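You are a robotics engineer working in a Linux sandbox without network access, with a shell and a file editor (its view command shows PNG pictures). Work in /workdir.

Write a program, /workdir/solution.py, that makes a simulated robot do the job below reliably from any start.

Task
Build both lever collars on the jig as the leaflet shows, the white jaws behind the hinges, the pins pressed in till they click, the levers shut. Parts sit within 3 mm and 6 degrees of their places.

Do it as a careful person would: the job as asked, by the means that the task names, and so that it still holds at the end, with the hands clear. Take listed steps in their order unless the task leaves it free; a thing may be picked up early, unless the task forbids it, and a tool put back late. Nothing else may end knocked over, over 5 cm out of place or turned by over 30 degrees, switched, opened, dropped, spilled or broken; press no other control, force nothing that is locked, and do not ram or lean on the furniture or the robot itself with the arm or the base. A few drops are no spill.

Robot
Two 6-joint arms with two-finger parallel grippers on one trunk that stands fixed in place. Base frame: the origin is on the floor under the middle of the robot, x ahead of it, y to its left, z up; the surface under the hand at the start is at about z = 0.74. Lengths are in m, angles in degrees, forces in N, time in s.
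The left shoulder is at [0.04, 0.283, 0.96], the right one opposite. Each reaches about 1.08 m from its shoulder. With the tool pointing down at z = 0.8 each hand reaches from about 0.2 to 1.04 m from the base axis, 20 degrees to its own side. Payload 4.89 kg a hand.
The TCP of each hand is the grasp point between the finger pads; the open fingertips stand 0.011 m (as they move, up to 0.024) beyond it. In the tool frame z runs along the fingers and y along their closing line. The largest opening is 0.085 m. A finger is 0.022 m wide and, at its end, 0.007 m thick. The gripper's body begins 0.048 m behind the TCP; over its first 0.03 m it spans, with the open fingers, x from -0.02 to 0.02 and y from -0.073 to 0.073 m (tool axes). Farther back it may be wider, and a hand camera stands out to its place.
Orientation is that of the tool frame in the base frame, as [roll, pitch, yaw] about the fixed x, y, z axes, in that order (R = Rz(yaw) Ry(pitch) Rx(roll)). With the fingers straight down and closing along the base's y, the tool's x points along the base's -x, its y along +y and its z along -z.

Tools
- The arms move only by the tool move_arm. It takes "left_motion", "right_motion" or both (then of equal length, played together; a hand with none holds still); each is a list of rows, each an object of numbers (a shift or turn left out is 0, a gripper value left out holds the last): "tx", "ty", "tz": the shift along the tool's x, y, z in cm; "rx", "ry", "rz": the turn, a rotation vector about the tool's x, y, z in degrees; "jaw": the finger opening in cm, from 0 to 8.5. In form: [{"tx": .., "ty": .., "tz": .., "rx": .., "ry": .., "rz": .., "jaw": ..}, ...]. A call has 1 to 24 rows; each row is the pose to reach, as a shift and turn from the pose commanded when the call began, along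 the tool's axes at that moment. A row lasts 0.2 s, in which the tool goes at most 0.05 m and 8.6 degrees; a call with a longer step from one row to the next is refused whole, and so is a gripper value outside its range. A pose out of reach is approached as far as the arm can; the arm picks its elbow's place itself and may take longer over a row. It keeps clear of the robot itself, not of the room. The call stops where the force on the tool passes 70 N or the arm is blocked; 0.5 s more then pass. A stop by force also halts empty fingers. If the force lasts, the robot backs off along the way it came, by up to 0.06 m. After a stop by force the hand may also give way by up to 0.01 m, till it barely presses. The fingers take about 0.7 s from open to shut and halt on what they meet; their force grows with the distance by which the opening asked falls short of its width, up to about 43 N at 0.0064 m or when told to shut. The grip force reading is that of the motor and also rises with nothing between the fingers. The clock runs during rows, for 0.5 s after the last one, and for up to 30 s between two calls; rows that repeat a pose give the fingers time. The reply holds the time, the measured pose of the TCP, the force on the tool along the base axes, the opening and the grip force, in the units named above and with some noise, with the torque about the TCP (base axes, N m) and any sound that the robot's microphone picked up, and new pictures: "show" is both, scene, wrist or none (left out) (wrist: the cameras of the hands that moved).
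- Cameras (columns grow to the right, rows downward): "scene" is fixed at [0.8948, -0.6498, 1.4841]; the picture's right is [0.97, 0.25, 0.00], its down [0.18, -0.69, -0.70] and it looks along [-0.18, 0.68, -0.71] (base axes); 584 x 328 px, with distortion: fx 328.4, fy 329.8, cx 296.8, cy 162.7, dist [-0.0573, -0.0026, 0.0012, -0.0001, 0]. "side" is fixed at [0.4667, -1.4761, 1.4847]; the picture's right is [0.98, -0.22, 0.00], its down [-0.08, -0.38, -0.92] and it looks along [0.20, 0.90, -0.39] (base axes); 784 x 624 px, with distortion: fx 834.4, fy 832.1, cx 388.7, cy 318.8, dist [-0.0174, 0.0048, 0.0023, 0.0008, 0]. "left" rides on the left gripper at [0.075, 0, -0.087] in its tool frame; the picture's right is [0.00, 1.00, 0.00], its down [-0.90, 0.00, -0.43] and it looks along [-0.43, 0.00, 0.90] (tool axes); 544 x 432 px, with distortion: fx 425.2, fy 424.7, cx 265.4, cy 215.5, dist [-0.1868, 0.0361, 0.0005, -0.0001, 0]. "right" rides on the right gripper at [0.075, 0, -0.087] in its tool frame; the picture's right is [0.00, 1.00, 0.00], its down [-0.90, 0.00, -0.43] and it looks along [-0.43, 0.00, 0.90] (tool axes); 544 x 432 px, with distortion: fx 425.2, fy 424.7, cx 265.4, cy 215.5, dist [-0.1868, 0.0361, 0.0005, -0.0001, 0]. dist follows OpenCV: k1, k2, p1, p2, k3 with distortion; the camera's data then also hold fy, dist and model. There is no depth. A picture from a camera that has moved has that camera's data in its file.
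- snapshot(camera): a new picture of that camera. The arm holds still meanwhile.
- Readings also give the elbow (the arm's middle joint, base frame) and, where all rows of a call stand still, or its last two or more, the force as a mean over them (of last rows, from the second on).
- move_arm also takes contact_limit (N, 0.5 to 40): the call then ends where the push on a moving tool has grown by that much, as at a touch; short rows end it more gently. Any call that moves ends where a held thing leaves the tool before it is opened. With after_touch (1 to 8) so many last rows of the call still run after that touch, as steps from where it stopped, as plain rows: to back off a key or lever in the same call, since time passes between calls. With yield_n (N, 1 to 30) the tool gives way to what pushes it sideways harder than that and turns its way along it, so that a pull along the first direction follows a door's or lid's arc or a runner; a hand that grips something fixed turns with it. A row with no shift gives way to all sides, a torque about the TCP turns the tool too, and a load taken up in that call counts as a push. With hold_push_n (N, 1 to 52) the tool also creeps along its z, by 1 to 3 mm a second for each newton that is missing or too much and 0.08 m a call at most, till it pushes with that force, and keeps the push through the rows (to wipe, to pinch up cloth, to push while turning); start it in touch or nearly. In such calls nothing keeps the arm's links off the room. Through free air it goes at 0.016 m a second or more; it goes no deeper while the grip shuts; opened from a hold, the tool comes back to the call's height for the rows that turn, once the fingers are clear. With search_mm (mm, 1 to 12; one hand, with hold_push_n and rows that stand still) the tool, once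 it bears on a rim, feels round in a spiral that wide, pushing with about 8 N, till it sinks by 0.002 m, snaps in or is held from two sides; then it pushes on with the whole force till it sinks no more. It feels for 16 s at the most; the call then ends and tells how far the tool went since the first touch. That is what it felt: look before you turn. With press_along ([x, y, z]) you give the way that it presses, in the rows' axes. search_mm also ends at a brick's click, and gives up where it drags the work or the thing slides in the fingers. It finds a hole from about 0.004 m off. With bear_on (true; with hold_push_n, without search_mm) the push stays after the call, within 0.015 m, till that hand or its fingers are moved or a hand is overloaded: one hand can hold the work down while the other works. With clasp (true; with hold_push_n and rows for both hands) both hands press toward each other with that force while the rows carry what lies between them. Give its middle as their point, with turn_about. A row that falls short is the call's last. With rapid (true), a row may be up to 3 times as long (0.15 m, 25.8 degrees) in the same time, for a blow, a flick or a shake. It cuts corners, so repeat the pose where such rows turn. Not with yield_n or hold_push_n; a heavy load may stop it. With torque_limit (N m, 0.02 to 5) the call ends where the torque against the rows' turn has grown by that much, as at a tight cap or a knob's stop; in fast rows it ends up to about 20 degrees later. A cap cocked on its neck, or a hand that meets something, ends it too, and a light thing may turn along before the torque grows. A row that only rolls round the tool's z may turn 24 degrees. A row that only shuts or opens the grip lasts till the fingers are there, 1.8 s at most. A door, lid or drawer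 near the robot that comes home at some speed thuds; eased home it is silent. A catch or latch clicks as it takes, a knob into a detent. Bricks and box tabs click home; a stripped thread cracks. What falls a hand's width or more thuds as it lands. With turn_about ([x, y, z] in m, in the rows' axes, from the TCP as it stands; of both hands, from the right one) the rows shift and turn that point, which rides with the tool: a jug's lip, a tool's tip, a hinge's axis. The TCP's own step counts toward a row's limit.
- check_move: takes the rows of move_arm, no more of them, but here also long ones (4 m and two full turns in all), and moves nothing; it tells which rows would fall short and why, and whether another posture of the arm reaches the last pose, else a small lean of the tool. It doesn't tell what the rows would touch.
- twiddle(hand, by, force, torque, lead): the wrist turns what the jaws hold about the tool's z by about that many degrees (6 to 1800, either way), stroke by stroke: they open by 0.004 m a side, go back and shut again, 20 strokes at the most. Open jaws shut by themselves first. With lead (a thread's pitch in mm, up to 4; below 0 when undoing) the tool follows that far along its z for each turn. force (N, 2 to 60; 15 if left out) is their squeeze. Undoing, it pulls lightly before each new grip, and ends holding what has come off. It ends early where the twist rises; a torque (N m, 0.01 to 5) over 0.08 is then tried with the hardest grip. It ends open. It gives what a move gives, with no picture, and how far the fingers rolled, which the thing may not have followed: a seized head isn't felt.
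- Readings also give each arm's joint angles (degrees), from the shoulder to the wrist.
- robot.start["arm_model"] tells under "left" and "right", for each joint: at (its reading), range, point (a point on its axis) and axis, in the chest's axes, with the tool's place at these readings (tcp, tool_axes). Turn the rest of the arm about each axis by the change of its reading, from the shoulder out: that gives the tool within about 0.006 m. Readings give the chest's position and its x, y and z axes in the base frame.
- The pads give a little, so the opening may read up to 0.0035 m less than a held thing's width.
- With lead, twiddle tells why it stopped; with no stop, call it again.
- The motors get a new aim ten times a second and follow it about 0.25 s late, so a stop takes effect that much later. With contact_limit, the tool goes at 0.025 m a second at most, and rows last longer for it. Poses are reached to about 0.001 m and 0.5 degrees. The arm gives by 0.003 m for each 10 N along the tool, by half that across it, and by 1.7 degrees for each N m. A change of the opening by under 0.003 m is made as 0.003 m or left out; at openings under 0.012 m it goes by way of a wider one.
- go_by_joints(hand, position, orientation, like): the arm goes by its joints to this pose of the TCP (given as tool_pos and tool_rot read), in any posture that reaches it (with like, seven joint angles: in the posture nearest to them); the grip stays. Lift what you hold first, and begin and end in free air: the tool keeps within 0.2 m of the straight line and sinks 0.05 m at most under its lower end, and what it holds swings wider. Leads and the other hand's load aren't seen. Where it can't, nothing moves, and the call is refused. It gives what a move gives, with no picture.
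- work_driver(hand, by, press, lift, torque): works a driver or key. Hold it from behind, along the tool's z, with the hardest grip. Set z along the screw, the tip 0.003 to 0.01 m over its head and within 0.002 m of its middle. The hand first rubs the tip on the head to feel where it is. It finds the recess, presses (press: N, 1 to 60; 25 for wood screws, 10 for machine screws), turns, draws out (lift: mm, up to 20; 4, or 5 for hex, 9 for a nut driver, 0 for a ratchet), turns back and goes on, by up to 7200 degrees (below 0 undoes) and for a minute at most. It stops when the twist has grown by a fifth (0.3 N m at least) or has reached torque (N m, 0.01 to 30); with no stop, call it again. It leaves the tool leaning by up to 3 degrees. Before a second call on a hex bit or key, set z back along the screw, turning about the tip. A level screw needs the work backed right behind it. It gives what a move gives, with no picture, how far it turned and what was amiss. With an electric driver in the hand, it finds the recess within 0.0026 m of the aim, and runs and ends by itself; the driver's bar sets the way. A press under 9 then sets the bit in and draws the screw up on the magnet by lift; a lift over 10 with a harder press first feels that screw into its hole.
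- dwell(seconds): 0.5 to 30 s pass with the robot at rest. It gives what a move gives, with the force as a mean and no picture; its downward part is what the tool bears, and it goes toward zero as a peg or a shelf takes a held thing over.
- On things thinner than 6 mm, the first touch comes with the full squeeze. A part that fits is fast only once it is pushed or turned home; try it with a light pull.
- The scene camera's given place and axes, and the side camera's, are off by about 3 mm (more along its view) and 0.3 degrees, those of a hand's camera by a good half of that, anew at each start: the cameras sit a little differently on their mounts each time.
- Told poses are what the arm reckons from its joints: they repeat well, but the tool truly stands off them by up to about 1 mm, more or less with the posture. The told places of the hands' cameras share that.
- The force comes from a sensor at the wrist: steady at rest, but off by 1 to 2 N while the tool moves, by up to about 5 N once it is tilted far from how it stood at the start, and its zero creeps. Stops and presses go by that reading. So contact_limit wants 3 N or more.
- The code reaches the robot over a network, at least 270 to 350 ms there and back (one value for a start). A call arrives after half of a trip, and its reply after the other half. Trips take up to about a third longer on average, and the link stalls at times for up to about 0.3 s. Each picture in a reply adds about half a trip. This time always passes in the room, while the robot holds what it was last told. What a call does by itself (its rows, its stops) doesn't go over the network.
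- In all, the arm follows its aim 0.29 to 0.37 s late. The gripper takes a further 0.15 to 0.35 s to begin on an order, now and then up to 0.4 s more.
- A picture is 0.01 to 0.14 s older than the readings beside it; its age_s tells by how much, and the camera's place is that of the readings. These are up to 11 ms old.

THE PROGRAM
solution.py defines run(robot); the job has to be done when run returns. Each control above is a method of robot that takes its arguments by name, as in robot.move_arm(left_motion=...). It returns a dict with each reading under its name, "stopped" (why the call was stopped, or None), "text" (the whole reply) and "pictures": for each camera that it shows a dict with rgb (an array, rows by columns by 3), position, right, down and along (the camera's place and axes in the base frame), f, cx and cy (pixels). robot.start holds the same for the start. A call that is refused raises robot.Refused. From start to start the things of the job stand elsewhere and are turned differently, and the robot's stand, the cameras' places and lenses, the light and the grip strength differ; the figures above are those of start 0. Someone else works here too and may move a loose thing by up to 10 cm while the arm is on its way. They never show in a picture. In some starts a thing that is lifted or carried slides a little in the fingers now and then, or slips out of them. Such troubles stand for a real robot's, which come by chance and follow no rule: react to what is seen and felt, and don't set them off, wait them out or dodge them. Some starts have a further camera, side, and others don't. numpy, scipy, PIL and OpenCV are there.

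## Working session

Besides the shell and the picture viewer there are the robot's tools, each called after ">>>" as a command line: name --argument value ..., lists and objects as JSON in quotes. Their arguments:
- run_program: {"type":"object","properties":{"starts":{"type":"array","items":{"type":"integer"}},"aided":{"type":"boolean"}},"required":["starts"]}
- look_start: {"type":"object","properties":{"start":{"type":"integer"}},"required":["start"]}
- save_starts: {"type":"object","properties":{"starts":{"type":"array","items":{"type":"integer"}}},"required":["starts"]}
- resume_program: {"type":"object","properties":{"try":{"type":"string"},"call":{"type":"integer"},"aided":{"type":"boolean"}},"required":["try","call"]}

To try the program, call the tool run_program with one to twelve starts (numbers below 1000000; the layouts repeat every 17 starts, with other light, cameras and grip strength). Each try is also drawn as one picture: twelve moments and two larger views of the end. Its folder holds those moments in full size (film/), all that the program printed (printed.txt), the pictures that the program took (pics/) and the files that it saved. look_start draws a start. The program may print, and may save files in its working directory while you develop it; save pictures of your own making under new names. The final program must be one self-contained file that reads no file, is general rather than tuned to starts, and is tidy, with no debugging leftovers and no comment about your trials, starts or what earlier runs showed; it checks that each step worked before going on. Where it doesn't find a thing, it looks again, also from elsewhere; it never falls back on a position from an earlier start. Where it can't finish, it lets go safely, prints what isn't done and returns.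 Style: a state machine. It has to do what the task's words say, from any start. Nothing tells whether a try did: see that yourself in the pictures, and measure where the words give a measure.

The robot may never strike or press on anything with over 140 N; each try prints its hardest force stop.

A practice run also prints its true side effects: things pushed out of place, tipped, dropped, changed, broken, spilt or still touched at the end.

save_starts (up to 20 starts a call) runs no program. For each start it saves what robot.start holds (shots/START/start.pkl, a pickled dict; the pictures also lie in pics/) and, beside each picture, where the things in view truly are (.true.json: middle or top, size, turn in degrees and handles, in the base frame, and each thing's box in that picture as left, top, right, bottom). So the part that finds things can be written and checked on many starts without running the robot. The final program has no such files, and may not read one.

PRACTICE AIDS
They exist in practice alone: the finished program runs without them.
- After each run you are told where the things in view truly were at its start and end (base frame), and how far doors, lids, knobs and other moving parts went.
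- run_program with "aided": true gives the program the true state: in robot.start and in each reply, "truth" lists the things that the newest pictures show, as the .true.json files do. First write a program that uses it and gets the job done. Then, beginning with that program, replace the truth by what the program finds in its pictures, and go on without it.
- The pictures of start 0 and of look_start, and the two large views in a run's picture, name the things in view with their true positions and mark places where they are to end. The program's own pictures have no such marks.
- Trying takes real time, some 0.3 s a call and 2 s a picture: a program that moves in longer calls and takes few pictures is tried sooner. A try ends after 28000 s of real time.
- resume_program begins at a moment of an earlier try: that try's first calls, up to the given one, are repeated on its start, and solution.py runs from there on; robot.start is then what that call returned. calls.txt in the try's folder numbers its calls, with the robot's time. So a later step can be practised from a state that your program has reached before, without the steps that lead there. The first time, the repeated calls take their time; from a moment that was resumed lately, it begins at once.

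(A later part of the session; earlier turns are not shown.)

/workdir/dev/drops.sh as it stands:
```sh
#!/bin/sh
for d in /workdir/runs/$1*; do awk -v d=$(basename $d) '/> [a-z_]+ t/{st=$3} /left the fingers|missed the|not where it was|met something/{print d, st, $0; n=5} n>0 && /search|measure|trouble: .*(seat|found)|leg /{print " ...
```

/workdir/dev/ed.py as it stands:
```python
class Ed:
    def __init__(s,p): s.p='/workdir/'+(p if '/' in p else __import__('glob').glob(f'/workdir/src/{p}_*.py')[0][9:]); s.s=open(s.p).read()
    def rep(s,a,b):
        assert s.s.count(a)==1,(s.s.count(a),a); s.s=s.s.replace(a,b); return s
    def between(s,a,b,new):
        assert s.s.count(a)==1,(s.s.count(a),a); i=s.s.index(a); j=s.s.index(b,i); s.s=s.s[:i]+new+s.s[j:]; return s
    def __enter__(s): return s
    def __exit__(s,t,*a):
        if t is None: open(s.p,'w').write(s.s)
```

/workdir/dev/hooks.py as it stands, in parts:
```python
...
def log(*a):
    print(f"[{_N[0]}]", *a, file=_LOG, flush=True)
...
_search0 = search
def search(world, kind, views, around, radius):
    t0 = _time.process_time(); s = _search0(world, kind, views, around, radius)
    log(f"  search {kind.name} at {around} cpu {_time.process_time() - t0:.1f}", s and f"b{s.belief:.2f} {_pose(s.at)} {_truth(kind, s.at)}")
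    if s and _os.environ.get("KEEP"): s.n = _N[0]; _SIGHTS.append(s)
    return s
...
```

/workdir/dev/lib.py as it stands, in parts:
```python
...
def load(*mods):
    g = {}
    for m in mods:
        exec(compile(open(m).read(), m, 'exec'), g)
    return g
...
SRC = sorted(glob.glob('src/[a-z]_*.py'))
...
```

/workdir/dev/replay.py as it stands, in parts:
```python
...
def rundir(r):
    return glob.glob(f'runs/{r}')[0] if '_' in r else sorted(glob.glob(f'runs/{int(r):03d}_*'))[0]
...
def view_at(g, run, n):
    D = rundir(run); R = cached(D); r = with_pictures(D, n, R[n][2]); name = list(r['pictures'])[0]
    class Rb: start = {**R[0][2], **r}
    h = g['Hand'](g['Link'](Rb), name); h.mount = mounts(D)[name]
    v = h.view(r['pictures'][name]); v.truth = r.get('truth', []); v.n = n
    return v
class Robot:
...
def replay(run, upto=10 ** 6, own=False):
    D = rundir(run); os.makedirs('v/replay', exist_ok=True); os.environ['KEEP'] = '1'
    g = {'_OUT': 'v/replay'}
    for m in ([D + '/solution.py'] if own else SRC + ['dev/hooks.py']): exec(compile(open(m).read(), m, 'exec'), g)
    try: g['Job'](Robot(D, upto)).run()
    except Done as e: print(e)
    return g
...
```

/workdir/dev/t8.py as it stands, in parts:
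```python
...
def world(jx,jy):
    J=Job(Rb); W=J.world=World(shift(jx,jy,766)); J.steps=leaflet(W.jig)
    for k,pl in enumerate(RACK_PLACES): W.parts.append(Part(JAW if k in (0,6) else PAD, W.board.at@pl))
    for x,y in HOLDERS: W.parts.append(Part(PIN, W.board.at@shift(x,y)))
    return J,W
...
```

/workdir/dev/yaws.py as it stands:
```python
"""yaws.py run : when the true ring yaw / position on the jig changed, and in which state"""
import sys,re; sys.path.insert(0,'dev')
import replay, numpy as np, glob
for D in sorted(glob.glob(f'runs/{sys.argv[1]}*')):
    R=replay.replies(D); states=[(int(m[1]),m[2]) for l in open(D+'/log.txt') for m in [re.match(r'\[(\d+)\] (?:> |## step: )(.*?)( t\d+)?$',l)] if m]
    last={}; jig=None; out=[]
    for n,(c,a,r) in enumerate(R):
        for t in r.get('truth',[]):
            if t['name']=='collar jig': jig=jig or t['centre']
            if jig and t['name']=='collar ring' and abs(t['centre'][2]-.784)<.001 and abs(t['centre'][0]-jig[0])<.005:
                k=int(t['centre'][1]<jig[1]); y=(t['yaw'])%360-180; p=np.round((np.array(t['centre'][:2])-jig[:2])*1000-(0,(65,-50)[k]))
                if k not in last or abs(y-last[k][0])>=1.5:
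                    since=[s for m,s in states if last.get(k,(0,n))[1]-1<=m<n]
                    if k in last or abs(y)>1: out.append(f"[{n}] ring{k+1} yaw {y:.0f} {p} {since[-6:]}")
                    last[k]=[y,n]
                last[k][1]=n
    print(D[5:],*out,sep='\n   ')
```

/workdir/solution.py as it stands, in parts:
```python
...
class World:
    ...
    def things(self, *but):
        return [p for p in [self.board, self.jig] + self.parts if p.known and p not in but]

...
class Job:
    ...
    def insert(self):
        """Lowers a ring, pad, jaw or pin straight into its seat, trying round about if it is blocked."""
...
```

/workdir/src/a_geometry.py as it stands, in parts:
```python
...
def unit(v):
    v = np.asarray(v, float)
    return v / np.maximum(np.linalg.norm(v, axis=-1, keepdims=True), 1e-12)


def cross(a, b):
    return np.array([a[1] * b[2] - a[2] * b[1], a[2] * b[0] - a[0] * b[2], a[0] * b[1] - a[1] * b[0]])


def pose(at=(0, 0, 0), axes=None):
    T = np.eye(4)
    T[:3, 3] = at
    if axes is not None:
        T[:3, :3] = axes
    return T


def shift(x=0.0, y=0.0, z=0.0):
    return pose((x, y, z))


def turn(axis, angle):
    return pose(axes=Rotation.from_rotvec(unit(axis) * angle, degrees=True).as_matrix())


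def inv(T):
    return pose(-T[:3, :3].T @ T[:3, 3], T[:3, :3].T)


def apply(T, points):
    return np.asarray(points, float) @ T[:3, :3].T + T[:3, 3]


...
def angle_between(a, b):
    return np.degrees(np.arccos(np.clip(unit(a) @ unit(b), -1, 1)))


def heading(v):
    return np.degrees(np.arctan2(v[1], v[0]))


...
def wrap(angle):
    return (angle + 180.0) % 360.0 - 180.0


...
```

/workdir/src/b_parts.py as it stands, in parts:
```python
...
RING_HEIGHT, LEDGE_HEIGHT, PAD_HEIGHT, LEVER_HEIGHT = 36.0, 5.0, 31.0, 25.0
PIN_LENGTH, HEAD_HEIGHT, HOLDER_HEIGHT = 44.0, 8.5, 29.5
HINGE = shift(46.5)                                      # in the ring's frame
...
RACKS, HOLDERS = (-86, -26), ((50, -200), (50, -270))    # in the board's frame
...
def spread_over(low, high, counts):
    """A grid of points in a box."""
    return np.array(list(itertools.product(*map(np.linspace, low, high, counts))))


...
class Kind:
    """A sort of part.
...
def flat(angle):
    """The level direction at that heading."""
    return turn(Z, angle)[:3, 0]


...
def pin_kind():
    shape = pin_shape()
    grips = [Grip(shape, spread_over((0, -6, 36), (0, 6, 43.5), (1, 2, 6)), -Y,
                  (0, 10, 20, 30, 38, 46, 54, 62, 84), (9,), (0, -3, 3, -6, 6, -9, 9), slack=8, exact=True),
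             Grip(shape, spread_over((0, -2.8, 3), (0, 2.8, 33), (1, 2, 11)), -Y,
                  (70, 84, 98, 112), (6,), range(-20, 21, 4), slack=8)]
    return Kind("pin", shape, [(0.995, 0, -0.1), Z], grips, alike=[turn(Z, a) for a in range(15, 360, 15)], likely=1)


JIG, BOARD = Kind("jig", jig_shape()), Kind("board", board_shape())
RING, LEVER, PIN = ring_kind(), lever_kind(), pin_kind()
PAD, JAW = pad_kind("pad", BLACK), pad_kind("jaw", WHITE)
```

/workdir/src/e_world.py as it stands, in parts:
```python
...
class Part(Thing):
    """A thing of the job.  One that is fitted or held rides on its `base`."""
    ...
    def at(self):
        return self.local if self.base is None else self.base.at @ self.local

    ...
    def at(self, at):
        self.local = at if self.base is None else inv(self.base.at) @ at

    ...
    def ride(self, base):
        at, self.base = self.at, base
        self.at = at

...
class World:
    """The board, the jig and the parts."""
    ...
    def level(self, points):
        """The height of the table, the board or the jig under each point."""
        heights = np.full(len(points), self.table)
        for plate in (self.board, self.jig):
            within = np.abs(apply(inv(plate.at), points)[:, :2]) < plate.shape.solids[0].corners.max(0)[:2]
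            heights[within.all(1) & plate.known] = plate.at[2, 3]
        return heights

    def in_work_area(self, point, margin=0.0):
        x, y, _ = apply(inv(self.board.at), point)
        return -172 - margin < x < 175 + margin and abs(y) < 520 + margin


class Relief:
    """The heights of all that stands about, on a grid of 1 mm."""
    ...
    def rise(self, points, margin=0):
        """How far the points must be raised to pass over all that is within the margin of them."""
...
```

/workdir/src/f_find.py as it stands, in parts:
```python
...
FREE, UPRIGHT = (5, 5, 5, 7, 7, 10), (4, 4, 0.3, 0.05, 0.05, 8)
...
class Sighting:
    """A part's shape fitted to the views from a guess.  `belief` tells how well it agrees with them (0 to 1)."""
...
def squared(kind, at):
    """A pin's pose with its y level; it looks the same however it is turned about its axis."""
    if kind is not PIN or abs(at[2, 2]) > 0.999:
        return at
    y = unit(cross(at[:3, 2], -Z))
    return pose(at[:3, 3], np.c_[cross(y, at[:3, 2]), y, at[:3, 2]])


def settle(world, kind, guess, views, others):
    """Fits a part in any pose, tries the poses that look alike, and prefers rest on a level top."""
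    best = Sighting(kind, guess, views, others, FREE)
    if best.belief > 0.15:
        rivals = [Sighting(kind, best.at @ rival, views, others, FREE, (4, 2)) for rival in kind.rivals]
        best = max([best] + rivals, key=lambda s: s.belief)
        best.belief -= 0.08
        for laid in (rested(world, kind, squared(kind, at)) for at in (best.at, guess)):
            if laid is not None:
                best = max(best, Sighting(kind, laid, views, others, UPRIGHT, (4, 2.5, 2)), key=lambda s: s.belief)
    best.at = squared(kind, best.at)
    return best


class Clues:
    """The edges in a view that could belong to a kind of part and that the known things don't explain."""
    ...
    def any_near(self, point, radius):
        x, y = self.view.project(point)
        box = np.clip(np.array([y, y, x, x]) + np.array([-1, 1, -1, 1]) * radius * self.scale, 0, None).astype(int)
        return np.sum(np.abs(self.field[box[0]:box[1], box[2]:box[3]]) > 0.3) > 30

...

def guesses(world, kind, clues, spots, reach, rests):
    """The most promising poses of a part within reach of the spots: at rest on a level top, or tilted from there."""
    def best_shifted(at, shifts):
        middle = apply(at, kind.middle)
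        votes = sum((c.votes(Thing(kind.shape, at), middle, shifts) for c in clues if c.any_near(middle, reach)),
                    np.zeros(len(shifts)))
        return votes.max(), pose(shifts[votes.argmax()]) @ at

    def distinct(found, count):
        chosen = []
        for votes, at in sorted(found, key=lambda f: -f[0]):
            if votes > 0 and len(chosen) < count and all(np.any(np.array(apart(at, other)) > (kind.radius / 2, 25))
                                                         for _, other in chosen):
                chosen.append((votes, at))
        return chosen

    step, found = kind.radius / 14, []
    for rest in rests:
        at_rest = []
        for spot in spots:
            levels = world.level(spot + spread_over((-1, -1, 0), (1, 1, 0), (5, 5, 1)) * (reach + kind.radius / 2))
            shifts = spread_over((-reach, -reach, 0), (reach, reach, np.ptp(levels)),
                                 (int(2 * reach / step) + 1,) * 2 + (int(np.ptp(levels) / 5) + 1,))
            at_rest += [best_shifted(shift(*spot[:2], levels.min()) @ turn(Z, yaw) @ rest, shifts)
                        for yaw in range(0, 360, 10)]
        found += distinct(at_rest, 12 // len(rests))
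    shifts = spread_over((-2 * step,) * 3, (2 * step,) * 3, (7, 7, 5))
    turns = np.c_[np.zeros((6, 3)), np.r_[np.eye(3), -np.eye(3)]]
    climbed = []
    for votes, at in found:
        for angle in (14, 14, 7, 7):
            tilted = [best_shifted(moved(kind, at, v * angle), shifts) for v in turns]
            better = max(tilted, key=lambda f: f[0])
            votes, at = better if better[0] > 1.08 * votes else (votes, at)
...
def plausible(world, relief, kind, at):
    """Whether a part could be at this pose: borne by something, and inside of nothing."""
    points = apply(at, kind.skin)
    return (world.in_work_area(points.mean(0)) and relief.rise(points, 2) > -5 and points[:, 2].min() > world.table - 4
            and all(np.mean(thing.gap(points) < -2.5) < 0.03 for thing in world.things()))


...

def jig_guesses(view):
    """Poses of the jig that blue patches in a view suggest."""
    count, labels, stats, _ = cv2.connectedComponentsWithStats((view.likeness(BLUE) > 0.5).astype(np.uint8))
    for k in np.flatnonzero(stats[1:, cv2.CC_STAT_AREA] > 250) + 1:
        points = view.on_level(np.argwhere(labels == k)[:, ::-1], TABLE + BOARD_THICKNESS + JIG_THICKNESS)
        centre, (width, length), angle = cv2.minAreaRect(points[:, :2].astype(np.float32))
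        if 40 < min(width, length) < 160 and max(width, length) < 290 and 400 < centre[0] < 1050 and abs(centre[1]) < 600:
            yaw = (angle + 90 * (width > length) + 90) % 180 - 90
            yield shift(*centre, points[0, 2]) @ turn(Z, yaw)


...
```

View /workdir/v/m.png

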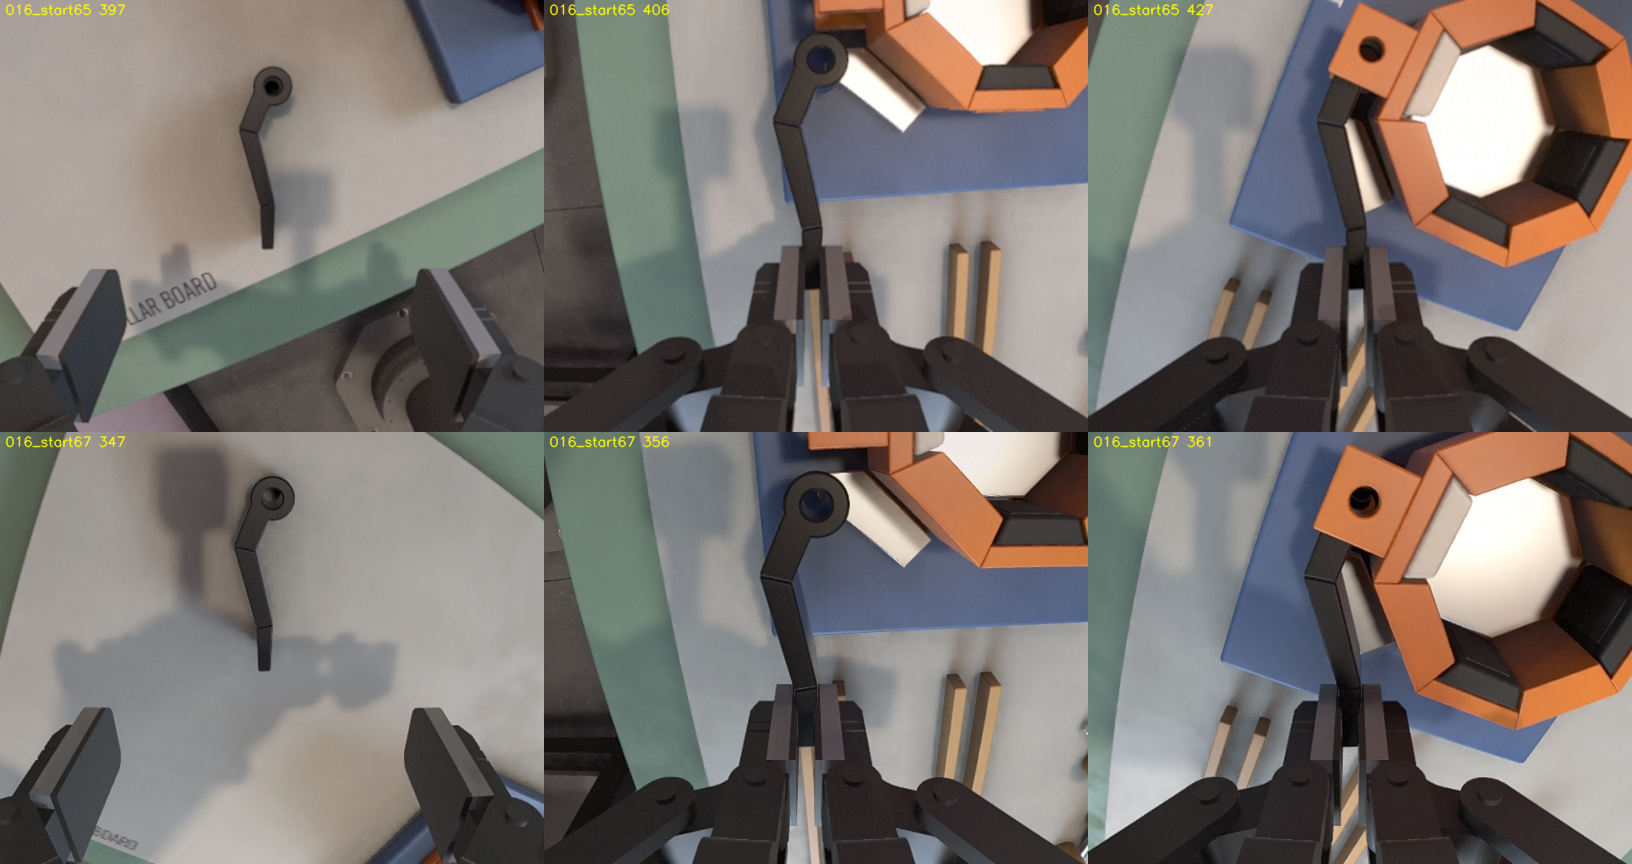

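```bash
cd /workdir; cat > /tmp/s.py <<'E'
import re,glob,numpy as np
for D in sorted(glob.glob('runs/01[3-6]_*')):
    seen=set(); fresh=False
    for l in open(D+'/log.txt'):
        if '> pick' in l: fresh=True
        m=re.match(r'\[(\d+)\]\s+sight (\w+)\* b([\d.]+).* d\[([^\]]*)\] T:\[([^\]]*)\] yaw (\S+) tilt (\d+)/(\d+)',l)
        if m and fresh:
            fresh=False
            d=np.array(m[4].split(),float); T=np.array(m[5].split(),float); true=d[:3]-T
            if np.abs(true).max()>1.9 or abs(int(m[7])-int(m[8]))>=2: print(D[5:],m[1],m[2],'b',m[3],'true shift',true.round(1),'err',T,'tilt',m[7],m[8],'yawerr',m[6])
E
python /tmp/s.py
```

```text
013_start2 145 jaw b 0.72 true shift [ 0.4 -0.7 -0.9] err [-0.3  0.2  0.2] tilt 2 0 yawerr -1.0
013_start2 161 pad b 0.37 true shift [-0.1  1.   0.8] err [ 0.1 -0.3 -0.3] tilt 4 0 yawerr 0.2
013_start2 213 pad b 0.38 true shift [ 0.3 -0.7  1.3] err [-0.3  1.  -0. ] tilt 3 0 yawerr 0.7
013_start2 417 pad b 0.33 true shift [-1.6 -0.5  0.1] err [ 0.6  0.7 -0.6] tilt 4 0 yawerr -0.2
013_start2 674 pad b 0.36 true shift [-1.3  0.1  0.6] err [ 0.7  0.1 -0.4] tilt 3 0 yawerr -0.3
013_start2 826 lever b 0.58 true shift [-1.1 -0.6  0.2] err [-0.1  0.5  0.5] tilt 4 1 yawerr -0.4
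014_start19 125 pad b 0.28 true shift [0.5 0.2 0.5] err [-0.3 -0.2 -0.8] tilt 0 2 yawerr -0.1
014_start19 172 pad b 0.29 true shift [ 1.  -1.   0.7] err [-0.8  0.7 -0. ] tilt 0 2 yawerr -0.4
014_start19 242 pad b 0.38 true shift [-0.2 -0.1  0.4] err [ 0.4  0.4 -0.5] tilt 0 2 yawerr 0.2
014_start20 127 pad b 0.41 true shift [ 0.6  1.2 -0.6] err [-0.2 -1.5  0. ] tilt 0 2 yawerr -0.5
014_start20 198 pad b 0.34 true shift [ 0.6  1.5 -0.4] err [-0.4 -1.7 -0.1] tilt 0 2 yawerr 0.0
014_start25 101 jaw b 0.70 true shift [-0.5  0.7 -0.7] err [ 0.1 -0.5  1.3] tilt 0 2 yawerr -0.1
014_start25 218 pad b 0.32 true shift [-0.3 -0.2 -1. ] err [-0.   0.2  1.5] tilt 0 2 yawerr -0.5
015_start35 202 pad b 0.56 true shift [-0.3 -0.6 -0.2] err [0.6 0.6 0.7] tilt 0 2 yawerr -0.6
015_start38 197 pad b 0.58 true shift [ 0.   0.2 -0.3] err [-0.1  0.   0.7] tilt 0 2 yawerr 0.4
015_start41 87 ring b 0.87 true shift [ 0.2 -0.1 -3.8] err [-0.3  0.1  0.9] tilt 0 1 yawerr 0.1
015_start41 268 pad b 0.83 true shift [ 0.2 -0.6 -2.2] err [0.1 0.6 0.7] tilt 0 0 yawerr -0.1
015_start44 269 pad b 0.75 true shift [-0.4  0.1  2.2] err [ 1.1 -0.3  0.9] tilt 0 1 yawerr -0.2
015_start44 388 pin b 0.37 true shift [-0.7  0.  -0.9] err [ 2.1 -2.4  0.5] tilt 0 2 yawerr 169.0
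015_start47 153 pad b 0.73 true shift [-1.2  0.7 -0.3] err [ 1.  -1.1 -0.1] tilt 0 2 yawerr -0.6
015_start47 178 pad b 0.82 true shift [-2.1  0.8 -0.2] err [ 2.1 -0.8 -0.4] tilt 0 0 yawerr -0.0
015_start47 227 pad b 0.45 true shift [-1.5  1.   0.3] err [ 1.2 -1.1 -0.3] tilt 0 3 yawerr 0.0
015_start47 273 pad b 0.68 true shift [-0.9  1.4  0.2] err [ 1. -1. -0.] tilt 0 2 yawerr 0.3
015_start48 133 jaw b 0.56 true shift [-0.3 -0.9 -3.3] err [0.3 0.7 1.8] tilt 0 0 yawerr 0.3
015_start48 203 pad b 0.76 true shift [ 0.1 -0.2 -0.9] err [ 0.2 -0.2  0.3] tilt 0 2 yawerr -0.4
015_start48 226 pad b 0.72 true shift [-0.4 -1.  -2.5] err [0.2 0.7 1.1] tilt 0 0 yawerr -0.5
015_start48 273 pad b 0.57 true shift [-0.5 -0.2 -2.2] err [-0.   0.8  1. ] tilt 0 0 yawerr -0.2
015_start50 206 pad b 0.77 true shift [ 0.1 -0.5 -0.7] err [0.2 0.  0.6] tilt 0 2 yawerr -0.5
015_start50 230 pad b 0.65 true shift [ 0.  -1.  -0.3] err [-0.2  0.6  1. ] tilt 0 2 yawerr 0.5
015_start50 253 pad b 0.70 true shift [ 0.8 -0.1 -0.1] err [-0.5 -0.4  1. ] tilt 0 2 yawerr 0.2
016_start53 172 pad b 0.69 true shift [-0.7 -0.6 -0.1] err [0.6 1.1 0.1] tilt 0 2 yawerr -0.2
016_start53 196 pad b 0.46 true shift [ 0.6 -2.1 -0.1] err [0.  1.6 1.6] tilt 0 2 yawerr -0.1
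016_start54 186 pad b 0.67 true shift [-0.3  0.   0.6] err [ 0.6 -0.4 -0.2] tilt 0 2 yawerr 0.3
016_start54 233 pad b 0.60 true shift [-0.6  0.4  0.7] err [ 0.9 -0.9 -0. ] tilt 0 2 yawerr 0.0
016_start56 99 jaw b 0.61 true shift [ 0.5  0.5 -0.6] err [-1.  -0.5  1.8] tilt 0 2 yawerr 0.4
016_start56 228 pad b 0.68 true shift [-0.2 -0.6 -0.2] err [-0.1  0.6 -0.5] tilt 0 2 yawerr -0.2
016_start56 275 pad b 0.70 true shift [ 0.7  0.2 -0.3] err [-0.3  0.4  0.3] tilt 0 2 yawerr 0.3
016_start57 144 pad b 0.60 true shift [ 0.5 -0.1  0.6] err [ 0.1  0.  -0.8] tilt 0 2 yawerr -0.4
016_start57 262 pad b 0.64 true shift [-0.1  0.1  0.5] err [ 0.4  0.5 -0.6] tilt 0 2 yawerr -0.3
016_start57 350 pin b 0.30 true shift [-0.7 -1.7  0. ] err [-0.3  1.1  0.4] tilt 0 4 yawerr 172.8
016_start58 213 pad b 0.56 true shift [-0.5  0.2 -0.2] err [0.7 0.2 0. ] tilt 0 2 yawerr -0.3
016_start58 323 pad b 0.73 true shift [ 0.  -0.2 -1.2] err [-1.   0.5  1.1] tilt 179 1 yawerr 0.2
016_start59 149 pad b 0.55 true shift [-1.   0.1  1. ] err [ 0.4 -0.5 -1.4] tilt 0 2 yawerr 0.0
016_start59 219 pad b 0.56 true shift [-0.2  2.4  0.4] err [ 0.5 -2.2 -0.9] tilt 0 1 yawerr -0.2
016_start60 191 pad b 0.77 true shift [ 0.3 -0.5 -0.3] err [ 0.2 -0.1  0.3] tilt 0 2 yawerr 0.0
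016_start60 215 pad b 0.38 true shift [-1.   0.2 -0.3] err [ 0.5 -0.5  0.2] tilt 0 3 yawerr 0.3
016_start60 285 lever b 0.23 true shift [-0.3  3.9 -1.6] err [ 0.7 -3.5 -2.3] tilt 0 3 yawerr -0.3
016_start60 379 pin b 0.32 true shift [-0.5  1.2  0. ] err [-0.6 -0.  -0.8] tilt 0 5 yawerr 171.2
016_start62 390 pin b 0.33 true shift [-0.6 -0.5  1.7] err [ 0.3  0.1 -0.2] tilt 2 0 yawerr 161.0
016_start63 87 jaw b 0.56 true shift [-0.1 -0.6 -1. ] err [-0.3  0.9  1.9] tilt 0 2 yawerr 0.2
016_start65 82 ring b 0.76 true shift [ 0.3 -0.6 -2.2] err [-0.2  0.4  2.2] tilt 0 0 yawerr 0.0
016_start65 252 pad b 0.57 true shift [-0.3 -0.7  1. ] err [-0.3  0.3 -1.4] tilt 0 3 yawerr -0.2
016_start65 406 lever b 0.55 true shift [-0.4  2.8 -1.3] err [-0.2 -1.1 -9.5] tilt 0 4 yawerr 1.2
016_start65 467 pin b 0.42 true shift [ 0.4 -1.5  0.6] err [ 0.2  1.6 -0.7] tilt 0 2 yawerr -59.7
016_start66 123 jaw b 0.68 true shift [ 0.2 -0.2 -4.3] err [-0.2 -0.1  2.6] tilt 0 0 yawerr -0.2
016_start66 146 pad b 0.55 true shift [ 0.   0.3 -1.2] err [ 0.5 -0.6  0.6] tilt 0 2 yawerr 0.1
016_start66 170 pad b 0.72 true shift [-0.2  0.3 -3.3] err [ 0.5 -0.2  0.8] tilt 0 0 yawerr -0.4
016_start66 214 pad b 0.79 true shift [ 0.  -0.5 -3.2] err [0.1 0.3 0.4] tilt 0 0 yawerr -0.0
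016_start67 171 pad b 0.53 true shift [ 0.   0.5 -2.9] err [-0.1 -0.4  1.4] tilt 0 0 yawerr -0.1
016_start67 241 pad b 0.48 true shift [ 0.5  0.9 -0.9] err [-0.1 -1.2  0.4] tilt 0 2 yawerr 0.0
016_start67 311 pad b 0.65 true shift [-0.1  0.4 -0.4] err [0.1 0.2 0.5] tilt 0 2 yawerr 0.8
016_start67 356 lever b 0.47 true shift [-0.7  4.  -1.8] err [ 0.1 -2.7 -4.3] tilt 0 2 yawerr 0.9
016_start67 422 pin b 0.63 true shift [ 2.4  0.  -0.5] err [-2.5  1.4 -3.5] tilt 84 84 yawerr -92.8
```

```bash
cd /workdir; mkdir -p v/held; cat > dev/grab.py <<'E'
"""grab.py run : replays a run with its own solution and pickles the state at each refresh_held"""
import sys, os; os.environ['OMP_NUM_THREADS']=os.environ['OPENBLAS_NUM_THREADS']='1'
sys.path.insert(0,'dev')
import replay, pickle, cv2; cv2.setNumThreads(1)
run=sys.argv[1]; D=replay.rundir(run); os.makedirs(f'v/replay/{run}',exist_ok=True)
g={'_OUT':f'v/replay/{run}'}; exec(compile(open(D+'/solution.py').read(),'s','exec'),g)
out=[]; J=g['Job']; f=J.refresh_held
def rh(self,view):
    p=self.held
    out.append(dict(run=run,n=g['_N'][0],kind=p.kind.name,at=p.at,tool=self.hand.tool,picked=self.picked_at,grip=p.kind.grips.index(self.leg.grip),
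        others=[(t.kind.name,t.at) for t in self.world.things(p)]))
    return f(self,view)
J.refresh_held=rh
try: J(replay.Robot(D,10**6)).run()
except BaseException as e: print(run,repr(e)[:80])
pickle.dump(out,open(f'v/held/{run}.pk','wb')); print(run,len(out))
E
(for r in 016_start65 016_start67 016_start60 016_start63 016_start57 016_start66 016_start58 016_start62 016_start53 016_start56 015_start44 015_start47; do echo $r; done | xargs -P2 -n1 python dev/grab.py > v/held/log 2>&1 &) ; sleep 1; echo started
```

```text
started
```

```bash
cd /workdir; pkill -f "xargs -P2"; pkill -f dev/grab.py; python - <<'E'
s=open('dev/grab.py').read()
s=s.replace("try: J(replay","""H=g['Hand']; v0=H.view
def view(self,p):
    v=v0(self,p); v.n=g['_N'][0]; return v
H.view=view
s0=g['search']; found=[]
def search(world,kind,views,around,radius):
    s=s0(world,kind,views,around,radius)
    found.append(dict(run=run,ns=[v.n for v in views],kind=kind.name,around=around,radius=radius,jig=world.jig.at,board=world.board.at,
        parts=[(t.kind.name,t.at,t.known,bool(t.base)) for t in world.parts],result=s and (s.at,s.belief)))
    return s
g['search']=search
try: J(replay""")
s=s.replace("print(run,len(out))","pickle.dump(found,open(f'v/held/{run}.search','wb')); print(run,len(out),len(found))")
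open('dev/grab.py','w').write(s)
E
(for r in 016_start65 016_start67 016_start60 016_start63 016_start57 016_start66 016_start58 016_start62 016_start53 016_start56 016_start59 015_start44 015_start47 015_start38 015_start35; do echo $r; done | xargs -P2 -n1 python dev/grab.py > v/held/log 2>&1 &) ; sleep 1; ls dev; awk -F'[][]' '$2>=30 && $2<=52' runs/016_start67/log.txt | grep -E "search|pin" | cut -c1-150
```

```text
base0.py
build.sh
cal1.py
cal2.py
cal3.py
cal4.py
col.py
debug.py
drops.sh
e1.py
e2.py
e3.py
e4.py
e5.py
e6.py
e7.py
ed.py
grab.py
hooks.py
layouts.py
lib.py
mont.py
pics.py
pk.py
rect.py
replay.py
shapes0.py
sum.sh
t1.py
t10.py
t11.py
t12.py
t13.py
t14.py
t2.py
t3.py
t4.py
t5.py
t6.py
t7.py
t8.py
t9.py
tail.py
yaws.py
[32]   search ring at [724.8 269.9 770.1] cpu 15.7 b0.79 [655.7 169.8 752.2] y179.9 t0.1 T:[ 0.2 -0.2  0.1] yaw -0.1 tilt 0/0
[32]   search ring at [724.8 269.9 770.1] cpu 14.5 b0.74 [643.8 357.6 748.9] y-63.3 t11.9 T:[ 0.6  0.9 -0. ] yaw -0.3 tilt 12/12
[32]   search lever at [701.7 294.5 764.7] cpu 26.5 b0.77 [811.3 128.7 752.2] y14.4 t0.0 T:[ 1.  -0.2  0.7] yaw 0.4 tilt 0/0
[32]   search lever at [701.7 294.5 764.7] cpu 21.3 b0.72 [806.2 256.1 752.3] y83.3 t0.0 T:[1.  0.3 0.8] yaw 0.3 tilt 0/0
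[32]    pin False [ 765.5 -255.2  752.2] y-0.1 t0.0
[32]    pin False [ 765.5 -255.2  752.2] y-0.1 t0.0
[38]   search ring at [647.6 353.9 768. ] cpu 10.7 b0.73 [643.9 357.1 749.4] y-63.1 t12.1 T:[0.7 0.4 0.5] yaw -0.1 tilt 12/12
[43]   search pin at [ 765.5 -255.2  752.2] cpu 3.1 b0.71 [ 748.2 -196.5  754.3] y-29.8 t84.3 T:[-0.8 -0.4 -0.5] yaw -116.8 tilt 84/84
[50]   search pin at [ 767.2 -207.4  756.5] cpu 1.2 b0.33 [ 784.3 -222.4  754.4] y138.5 t84.3 T:[-0.1 -0.9 -0.4] yaw 51.5 tilt 84/84
```

```bash
cd /workdir; sleep 420; cat v/held/log
```

```text
both collars are built
016_start67 15 14
both collars are built
016_start65 21 12
both collars are built
016_start60 17 9
both collars are built
016_start57 15 7
not done: pin of ring 2, shutting the lever of ring 2
016_start63 18 23
```

```bash
cd /workdir; cat v/held/log | grep start
cat > dev/t15.py <<'E'
"""in-hand fit experiments"""
import sys; sys.path.insert(0,'dev')
from lib import *
import replay
g=load(*SRC); globals().update(g)
np.set_printoptions(precision=1,suppress=True,linewidth=200)
K={k.name:k for k in (RING,LEVER,PIN,PAD,JAW,JIG,BOARD)}
NAMES=dict(ring="collar ring", lever="cam lever", pad="rubber pad", jaw="clamp jaw", pin="hinge pin")
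def truth(view,kind,at):
    m=apply(at,kind.middle); T=[t for t in view.truth if t['name']==NAMES[kind.name] and 'size' in t]
    if not T: return None
    t=min(T,key=lambda t:np.linalg.norm(np.array(t['centre'])*1000-m)); return m-np.array(t['centre'])*1000,wrap(heading(at[:3,0])-t['yaw']),angle_between(at[:3,2],Z),t['tilt']
def cases(name):
    for f in sorted(glob.glob('v/held/*.pk')):
        last=-99
        for c in pickle.load(open(f,'rb')):
            if c['kind']==name:
                if c['n']-last>8:
                    c['view']=replay.view_at(g,c['run'],c['n']); c['things']=[Part(K[k],at) for k,at in c['others']]; yield c
                last=c['n']
if __name__=='__main__':
  for c in cases('lever'):
    if c['grip']: continue
    closing=c['tool'][:3,1]; level=unit(cross(closing,Z)); axes=np.c_[level,cross(Z,level),Z]
    t=truth(c['view'],LEVER,c['at']); print(c['run'],c['n'],'prior err',t[0]@axes,'true tilt',t[3])
    for spread in ((2.5,0.3,0.8,0.2,2.5,1),(2.5,0.3,0.3,0.2,2.5,1),):
      for start in (0,):
        s=Sighting(LEVER,c['at'],[c['view']],c['things'],spread,reaches=(14,9,6,3,2),axes=axes); t=truth(c['view'],LEVER,s.at)
        print(f'      b{s.belief:.2f} v{s.fit.v} err{t[0]@axes} yaw {t[1]:.1f} tilt {t[2]:.1f} doubt {s.fit.doubt[4]:.1f}')
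E
python dev/t15.py
```

```text
016_start67 15 14
016_start65 21 12
016_start60 17 9
016_start57 15 7
016_start63 18 23
016_start66 15 12
016_start58 Done('diverged at 331')
016_start58 10 15
016_start62 Done('diverged at 381')
016_start62 14 10
016_start53 14 7
016_start53 294 prior err [-0.2  0.2  0.4] true tilt 0
      b0.55 v[-0.2  0.   0.9 -0.2  0.2  0.1] err[-0.3  0.3  1.4] yaw -0.2 tilt 0.2 doubt 0.1
      b0.54 v[-0.1  0.   0.6 -0.2  0.2  0.1] err[-0.3  0.3  1. ] yaw -0.3 tilt 0.2 doubt 0.1
016_start53 313 prior err [-0.3  0.1  0.3] true tilt 0
      b0.57 v[-0.4 -0.   0.9 -0.  -0.1  0. ] err[-0.7  0.1  1.2] yaw -0.4 tilt 0.1 doubt 0.1
      b0.58 v[-0.4 -0.   0.6  0.1 -0.2 -0. ] err[-0.6  0.1  0.9] yaw -0.5 tilt 0.1 doubt 0.2
016_start57 286 prior err [-0.1  0.1 -0.1] true tilt 0
      b0.49 v[ 0.3  0.1  1.1 -0.2  0.3  0.3] err[0.2 0.3 1.1] yaw 0.4 tilt 0.3 doubt 0.1
      b0.48 v[ 0.4  0.1  0.8 -0.2  0.3  0.3] err[0.3 0.3 0.8] yaw 0.4 tilt 0.3 doubt 0.1
016_start57 305 prior err [-0.2 -0.1  1.1] true tilt 0
      b0.57 v[-0.1 -0.1  0.6  0.   0.2  0. ] err[-0.2 -0.2  1.7] yaw 0.1 tilt 0.2 doubt 0.1
      b0.57 v[-0.  -0.1  0.5  0.   0.2  0. ] err[-0.2 -0.2  1.6] yaw 0.1 tilt 0.2 doubt 0.1
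016_start60 285 prior err [3.9 0.3 1.6] true tilt 3
      b0.53 v[-4.6 -0.1 -0.3 -0.1 -1.1  0.4] err[-0.6  0.3  1.2] yaw -0.0 tilt 1.0 doubt 0.5
      b0.53 v[-4.6 -0.1 -0.2 -0.1 -0.9  0.4] err[-0.7  0.3  1.3] yaw -0.0 tilt 0.7 doubt 0.2
016_start60 313 prior err [-0.2  0.5  0.2] true tilt 0
      b0.62 v[ 0.2 -0.   0.8  0.2 -0.4  0.2] err[0.  0.5 1.1] yaw -0.0 tilt 0.3 doubt 0.1
      b0.62 v[ 0.3 -0.   0.6  0.2 -0.4  0.1] err[0.1 0.5 0.8] yaw -0.1 tilt 0.4 doubt 0.2
016_start62 288 prior err [-0.4 -0.8  0.1] true tilt 0
      b0.44 v[-0.   0.2  1.3 -0.2  0.1  0.3] err[-0.4 -0.6  1.5] yaw -0.2 tilt 0.5 doubt 0.1
      b0.42 v[ 0.1  0.2  0.9 -0.1  0.   0.2] err[-0.3 -0.6  1.1] yaw -0.3 tilt 0.4 doubt 0.2
016_start62 308 prior err [ 0.  -0.1  0.2] true tilt 0
      b0.57 v[ 0.1  0.   0.5 -0.  -0.   0.1] err[ 0.1 -0.1  0.8] yaw -0.5 tilt 0.2 doubt 0.1
      b0.59 v[ 0.1  0.   0.4  0.  -0.1  0.1] err[ 0.1 -0.1  0.7] yaw -0.5 tilt 0.3 doubt 0.1
016_start63 284 prior err [-0.8 -0.1  0.5] true tilt 0
      b0.63 v[-0.3 -0.1  0.9 -0.4  0.  -0.1] err[-1.1 -0.1  1.3] yaw -0.6 tilt 0.4 doubt 0.1
      b0.63 v[-0.3 -0.1  0.7 -0.4 -0.  -0.1] err[-1.1 -0.1  1.1] yaw -0.6 tilt 0.4 doubt 0.1
016_start63 320 prior err [-1.4  0.4  1.1] true tilt 0
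      b0.55 v[ 0.3  0.2  1.6  0.2 -2.5  0.1] err[-1.   0.5  2.7] yaw -0.1 tilt 2.7 doubt 0.3
      b0.54 v[ 0.4  0.1  0.5  0.2 -1.7 -0.2] err[-1.   0.5  1.5] yaw -0.4 tilt 2.0 doubt 0.3
016_start65 344 prior err [-0.9 -0.5 -0.6] true tilt 0
      b0.62 v[-0.1 -0.1  0.3 -0.1  0.3  0.1] err[-1.  -0.6 -0.3] yaw -0.3 tilt 0.2 doubt 0.1
      b0.62 v[-0.1 -0.1  0.2 -0.1  0.3  0.1] err[-1.  -0.6 -0.4] yaw -0.3 tilt 0.2 doubt 0.1
016_start65 406 prior err [2.7 0.1 1.2] true tilt 4
      b0.71 v[-3.1  0.  -2.  -0.7 -3.9 -0. ] err[-0.4  0.2 -0.8] yaw 0.4 tilt 4.0 doubt 0.2
      b0.65 v[-3.1  0.1 -0.4 -0.7 -3.9  0.2] err[-0.3  0.2  0.8] yaw 0.6 tilt 4.0 doubt 0.3
016_start66 309 prior err [-1.   0.5 -0.1] true tilt 0
      b0.56 v[ 0.   0.1  0.1 -0.1 -0.1  0.2] err[-1.   0.6  0. ] yaw -0.4 tilt 0.3 doubt 0.1
      b0.57 v[ 0.   0.1  0.1 -0.1 -0.1  0.2] err[-1.   0.6  0. ] yaw -0.4 tilt 0.3 doubt 0.1
016_start66 356 prior err [-0.4  0.1 -0.5] true tilt 1
      b0.81 v[ 0.1  0.2 -0.1  0.5  2.5 -0.3] err[-0.3  0.3 -0.6] yaw 0.4 tilt 2.6 doubt 0.4
      b0.81 v[ 0.1  0.2 -0.1  0.6  2.5 -0.3] err[-0.3  0.3 -0.6] yaw 0.4 tilt 2.5 doubt 0.3
016_start67 337 prior err [-0.2  0.6  0.9] true tilt 0
      b0.64 v[-0.1  0.   1.3 -0.   0.2  0.1] err[-0.3  0.6  2.2] yaw 0.4 tilt 0.3 doubt 0.1
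      b0.62 v[-0.  -0.   1.   0.   0.2  0.1] err[-0.3  0.6  1.9] yaw 0.3 tilt 0.3 doubt 0.1
016_start67 356 prior err [3.9 0.4 1.8] true tilt 2
      b0.69 v[-3.7  0.2  0.2 -0.  -1.8  0.3] err[0.2 0.6 2. ] yaw 0.2 tilt 1.8 doubt 0.1
      b0.69 v[-3.7  0.2  0.2 -0.  -1.8  0.3] err[0.2 0.6 2. ] yaw 0.2 tilt 1.9 doubt 0.1
```

```bash
cd /workdir; cp -r src src_v2; cat > /tmp/e2.py <<'E'
import sys; sys.path.insert(0,'/workdir/dev')
from ed import Ed
with Ed('b') as e:
    e.rep("""    return Kind("pin", shape, [(0.995, 0, -0.1), Z], grips, alike=[turn(Z, a) for a in range(15, 360, 15)], likely=1)""",
"""    down, centre = (0.995, 0, -0.1), shift(z=PIN_LENGTH / 2)
    return Kind("pin", shape, [down, Z], grips, alike=[turn(Z, a) for a in range(15, 360, 15)],
                rivals=[centre @ turn(down, 180) @ inv(centre)], likely=1)""")
with Ed('f') as e:
    e.rep("""        rivals = [Sighting(kind, best.at @ rival, views, others, FREE, (4, 2)) for rival in kind.rivals]
        best = max([best] + rivals, key=lambda s: s.belief)
        best.belief -= 0.08
""","""        rivals = [Sighting(kind, squared(kind, best.at) @ rival, views, others, FREE, (4, 2)) for rival in kind.rivals]
        best = max([best] + rivals, key=lambda s: s.belief)
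        best.belief -= 0.16 if kind is PIN else 0.08
""")
    e.rep('''def guesses(world, kind, clues, spots, reach, rests):
    """The most promising poses of a part within reach of the spots: at rest on a level top, or tilted from there."""
''','''def perches(world, relief, kind, spot, reach, step):
    """Shifts within reach of a spot on the table, up to all heights at which a part may rest on something."""
    count, room = int(2 * reach / step) + 1, int(0.6 * kind.radius)
    shifts = spread_over((-reach, -reach, 0), (reach, reach, 64), (count, count, 17))
    feet = spot + shifts
    floor = np.min([world.level(feet + room * flat(angle)) for angle in range(0, 360, 90)], 0)
    return shifts[(feet[:, 2] > floor - 2.5) & (relief.rise(feet[:, None], room) > -2.5)]


def guesses(world, relief, kind, clues, spots, reach, rests):
    """The most promising poses of a part within reach of the spots: at rest on a level top, or tilted from there."""
''')
    e.between("    for rest in rests:\n        at_rest = []","        found += distinct(at_rest","""    places = [(spot, perches(world, relief, kind, spot, reach, step)) for spot in spots]
    for rest in rests:
        at_rest = [best_shifted(pose(spot) @ turn(Z, yaw) @ rest, shifts) for spot, shifts in places for yaw in range(0, 360, 10)]
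""")
    e.between("def search(world, kind, views, around, radius):","def jig_guesses",'''def pin_in_hole(world, views, around, radius):
    """The best sighting of a further pin that stands in a holder or a hinge, or leans in an upper lug."""
    known, mouth = world.things(), shift(z=RING_HEIGHT - 2.5)
    leaning = [mouth @ turn(flat(angle), 17) @ shift(z=-3.5) for angle in range(0, 360, 45)]
    holes = [(world.board.at @ shift(x, y), [np.eye(4)]) for x, y in HOLDERS]
    holes += [(ring.at @ HINGE, leaning + [shift(z=z) for z in range(3, 34, 6)]) for ring in known if ring.kind is RING]
    sightings = [Sighting(PIN, hole @ stand, views, known, (0.7, 0.7, 1.5, 3, 3, 0.05), (6, 4, 2.5, 2))
                 for hole, stands in holes if np.linalg.norm((hole[:3, 3] - around)[:2]) < radius
                 and not any(t.kind is PIN and np.linalg.norm((t.middle - hole[:3, 3])[:2]) < 6 for t in known)
                 for stand in stands]
    return max((s for s in sightings if s.shown > 0.3 and s.belief > 0.3), key=lambda s: s.belief, default=None)


def search(world, kind, views, around, radius, hints=()):
    """The best sighting of a part of this kind, other than the known ones, within the radius of a point."""
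    known, relief, reach = world.things(), Relief(world), 0.5 * kind.radius + 14
    clues = [Clues(view, kind, known, np.linalg.norm(view.at[:3, 3] - around)) for view in views]
    steps = np.arange(-20, 21) * 2 * reach
    spots = [np.r_[around[:2] + (x, y), world.table] for x in steps for y in steps if np.hypot(x, y) < radius + reach]
    spots = [spot for spot in spots if world.in_work_area(spot, reach)
             and any(c.any_near(spot + (0, 0, 20), 1.5 * reach + 8) for c in clues)]
    best = pin_in_hole(world, views, around, radius) if kind is PIN else None
    for rests, enough in ((kind.rests[:kind.likely], 0.3), (kind.rests[kind.likely:], 0.55)):
        if best and best.belief > 0.5:
            break
        for guess in [*hints, *guesses(world, relief, kind, clues, spots, reach, rests)]:
            sighting = settle(world, kind, guess, views, known)
            if (sighting.shown > 0.7 and sighting.belief > max(enough, best.belief if best else 0)
                    and plausible(world, relief, kind, sighting.at)):
                best = sighting
    return best


''')
    e.rep("for c in clues if c.any_near(middle, reach)),","for c in clues if c.any_near(middle + shifts.mean(0), 1.5 * reach)),")
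E
python /tmp/e2.py; sed -i 's/^def search(world, kind, views, around, radius):/def search(world, kind, views, around, radius, hints=()):/; s/_search0(world, kind, views, around, radius)/_search0(world, kind, views, around, radius, hints)/' dev/hooks.py
cat > dev/t16.py <<'E'
"""search regression: t16.py kinds [runs...]"""
import os; os.environ['OMP_NUM_THREADS']=os.environ['OPENBLAS_NUM_THREADS']='1'
exec(open('dev/t15.py').read().split("def cases")[0]); cv2.setNumThreads(1)
def build(c):
    W=World(c['jig']); W.jig.at=c['jig']; W.board.at=c['board']
    for k,at,known,based in c['parts']:
        p=Part(K[k],at,known); W.parts.append(p)
        if based: p.ride(W.jig)
    return W,[replay.view_at(g,c['run'],n) for n in c['ns']]
def tell(views,kind,r):
    if not r: return 'None'
    ts=[t for t in (truth(v,kind,r[0]) for v in views) if t]
    if not ts: return f'b{r[1]:.2f} no truth'
    t=min(ts,key=lambda t:np.linalg.norm(t[0])); return f'b{r[1]:.2f} e{np.linalg.norm(t[0]):.1f} t{t[2]:.0f}/{t[3]}'
if __name__=='__main__':
  for f in sorted(glob.glob('v/held/*.search')):
    if len(sys.argv)>2 and not any(a in f for a in sys.argv[2:]): continue
    for c in pickle.load(open(f,'rb')):
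        if c['kind'] not in sys.argv[1].split(','): continue
        W,views=build(c); kind=K[c['kind']]; t0=time.process_time()
        s=search(W,kind,views,c['around'],c['radius'])
        print(c['run'][4:],c['ns'][-1],c['kind'],f"r{c['radius']:.0f}",'old',tell(views,kind,c['result']),'| new',tell(views,kind,s and (s.at,s.belief)),f'{time.process_time()-t0:.0f}s',flush=True)
E
cat v/held/log | grep -c start; pgrep -f grab.py | wc -l
```

```text
17
0
```

```bash
cd /workdir; while pgrep -f dev/grab.py >/dev/null; do sleep 5; done; (timeout 550 python dev/t16.py pin > /tmp/pin.txt 2>&1 &) ; timeout 550 python dev/t16.py pad,jaw > /tmp/pad.txt 2>&1; cat /tmp/pad.txt
```

```text
start58 239 pad r135 old b0.66 e0.8 t0/0 | new b0.66 e0.8 t0/0 21s
start58 246 pad r25 old b0.75 e0.8 t0/0 | new b0.75 e0.8 t0/0 9s
start58 307 pad r135 old b0.37 e1.1 t65/65 | new b0.37 e1.1 t66/65 25s
start58 313 pad r25 old b0.44 e1.0 t65/65 | new b0.44 e1.0 t65/65 8s
start66 196 pad r135 old b0.58 e0.9 t1/0 | new b0.58 e1.0 t1/0 21s
start66 203 pad r25 old b0.63 e0.6 t0/0 | new b0.63 e0.6 t0/0 10s
start67 272 pad r135 old b0.63 e0.7 t0/0 | new b0.63 e0.7 t0/0 33s
start67 278 pad r25 old b0.68 e0.8 t0/0 | new b0.68 e0.8 t0/0 14s
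```

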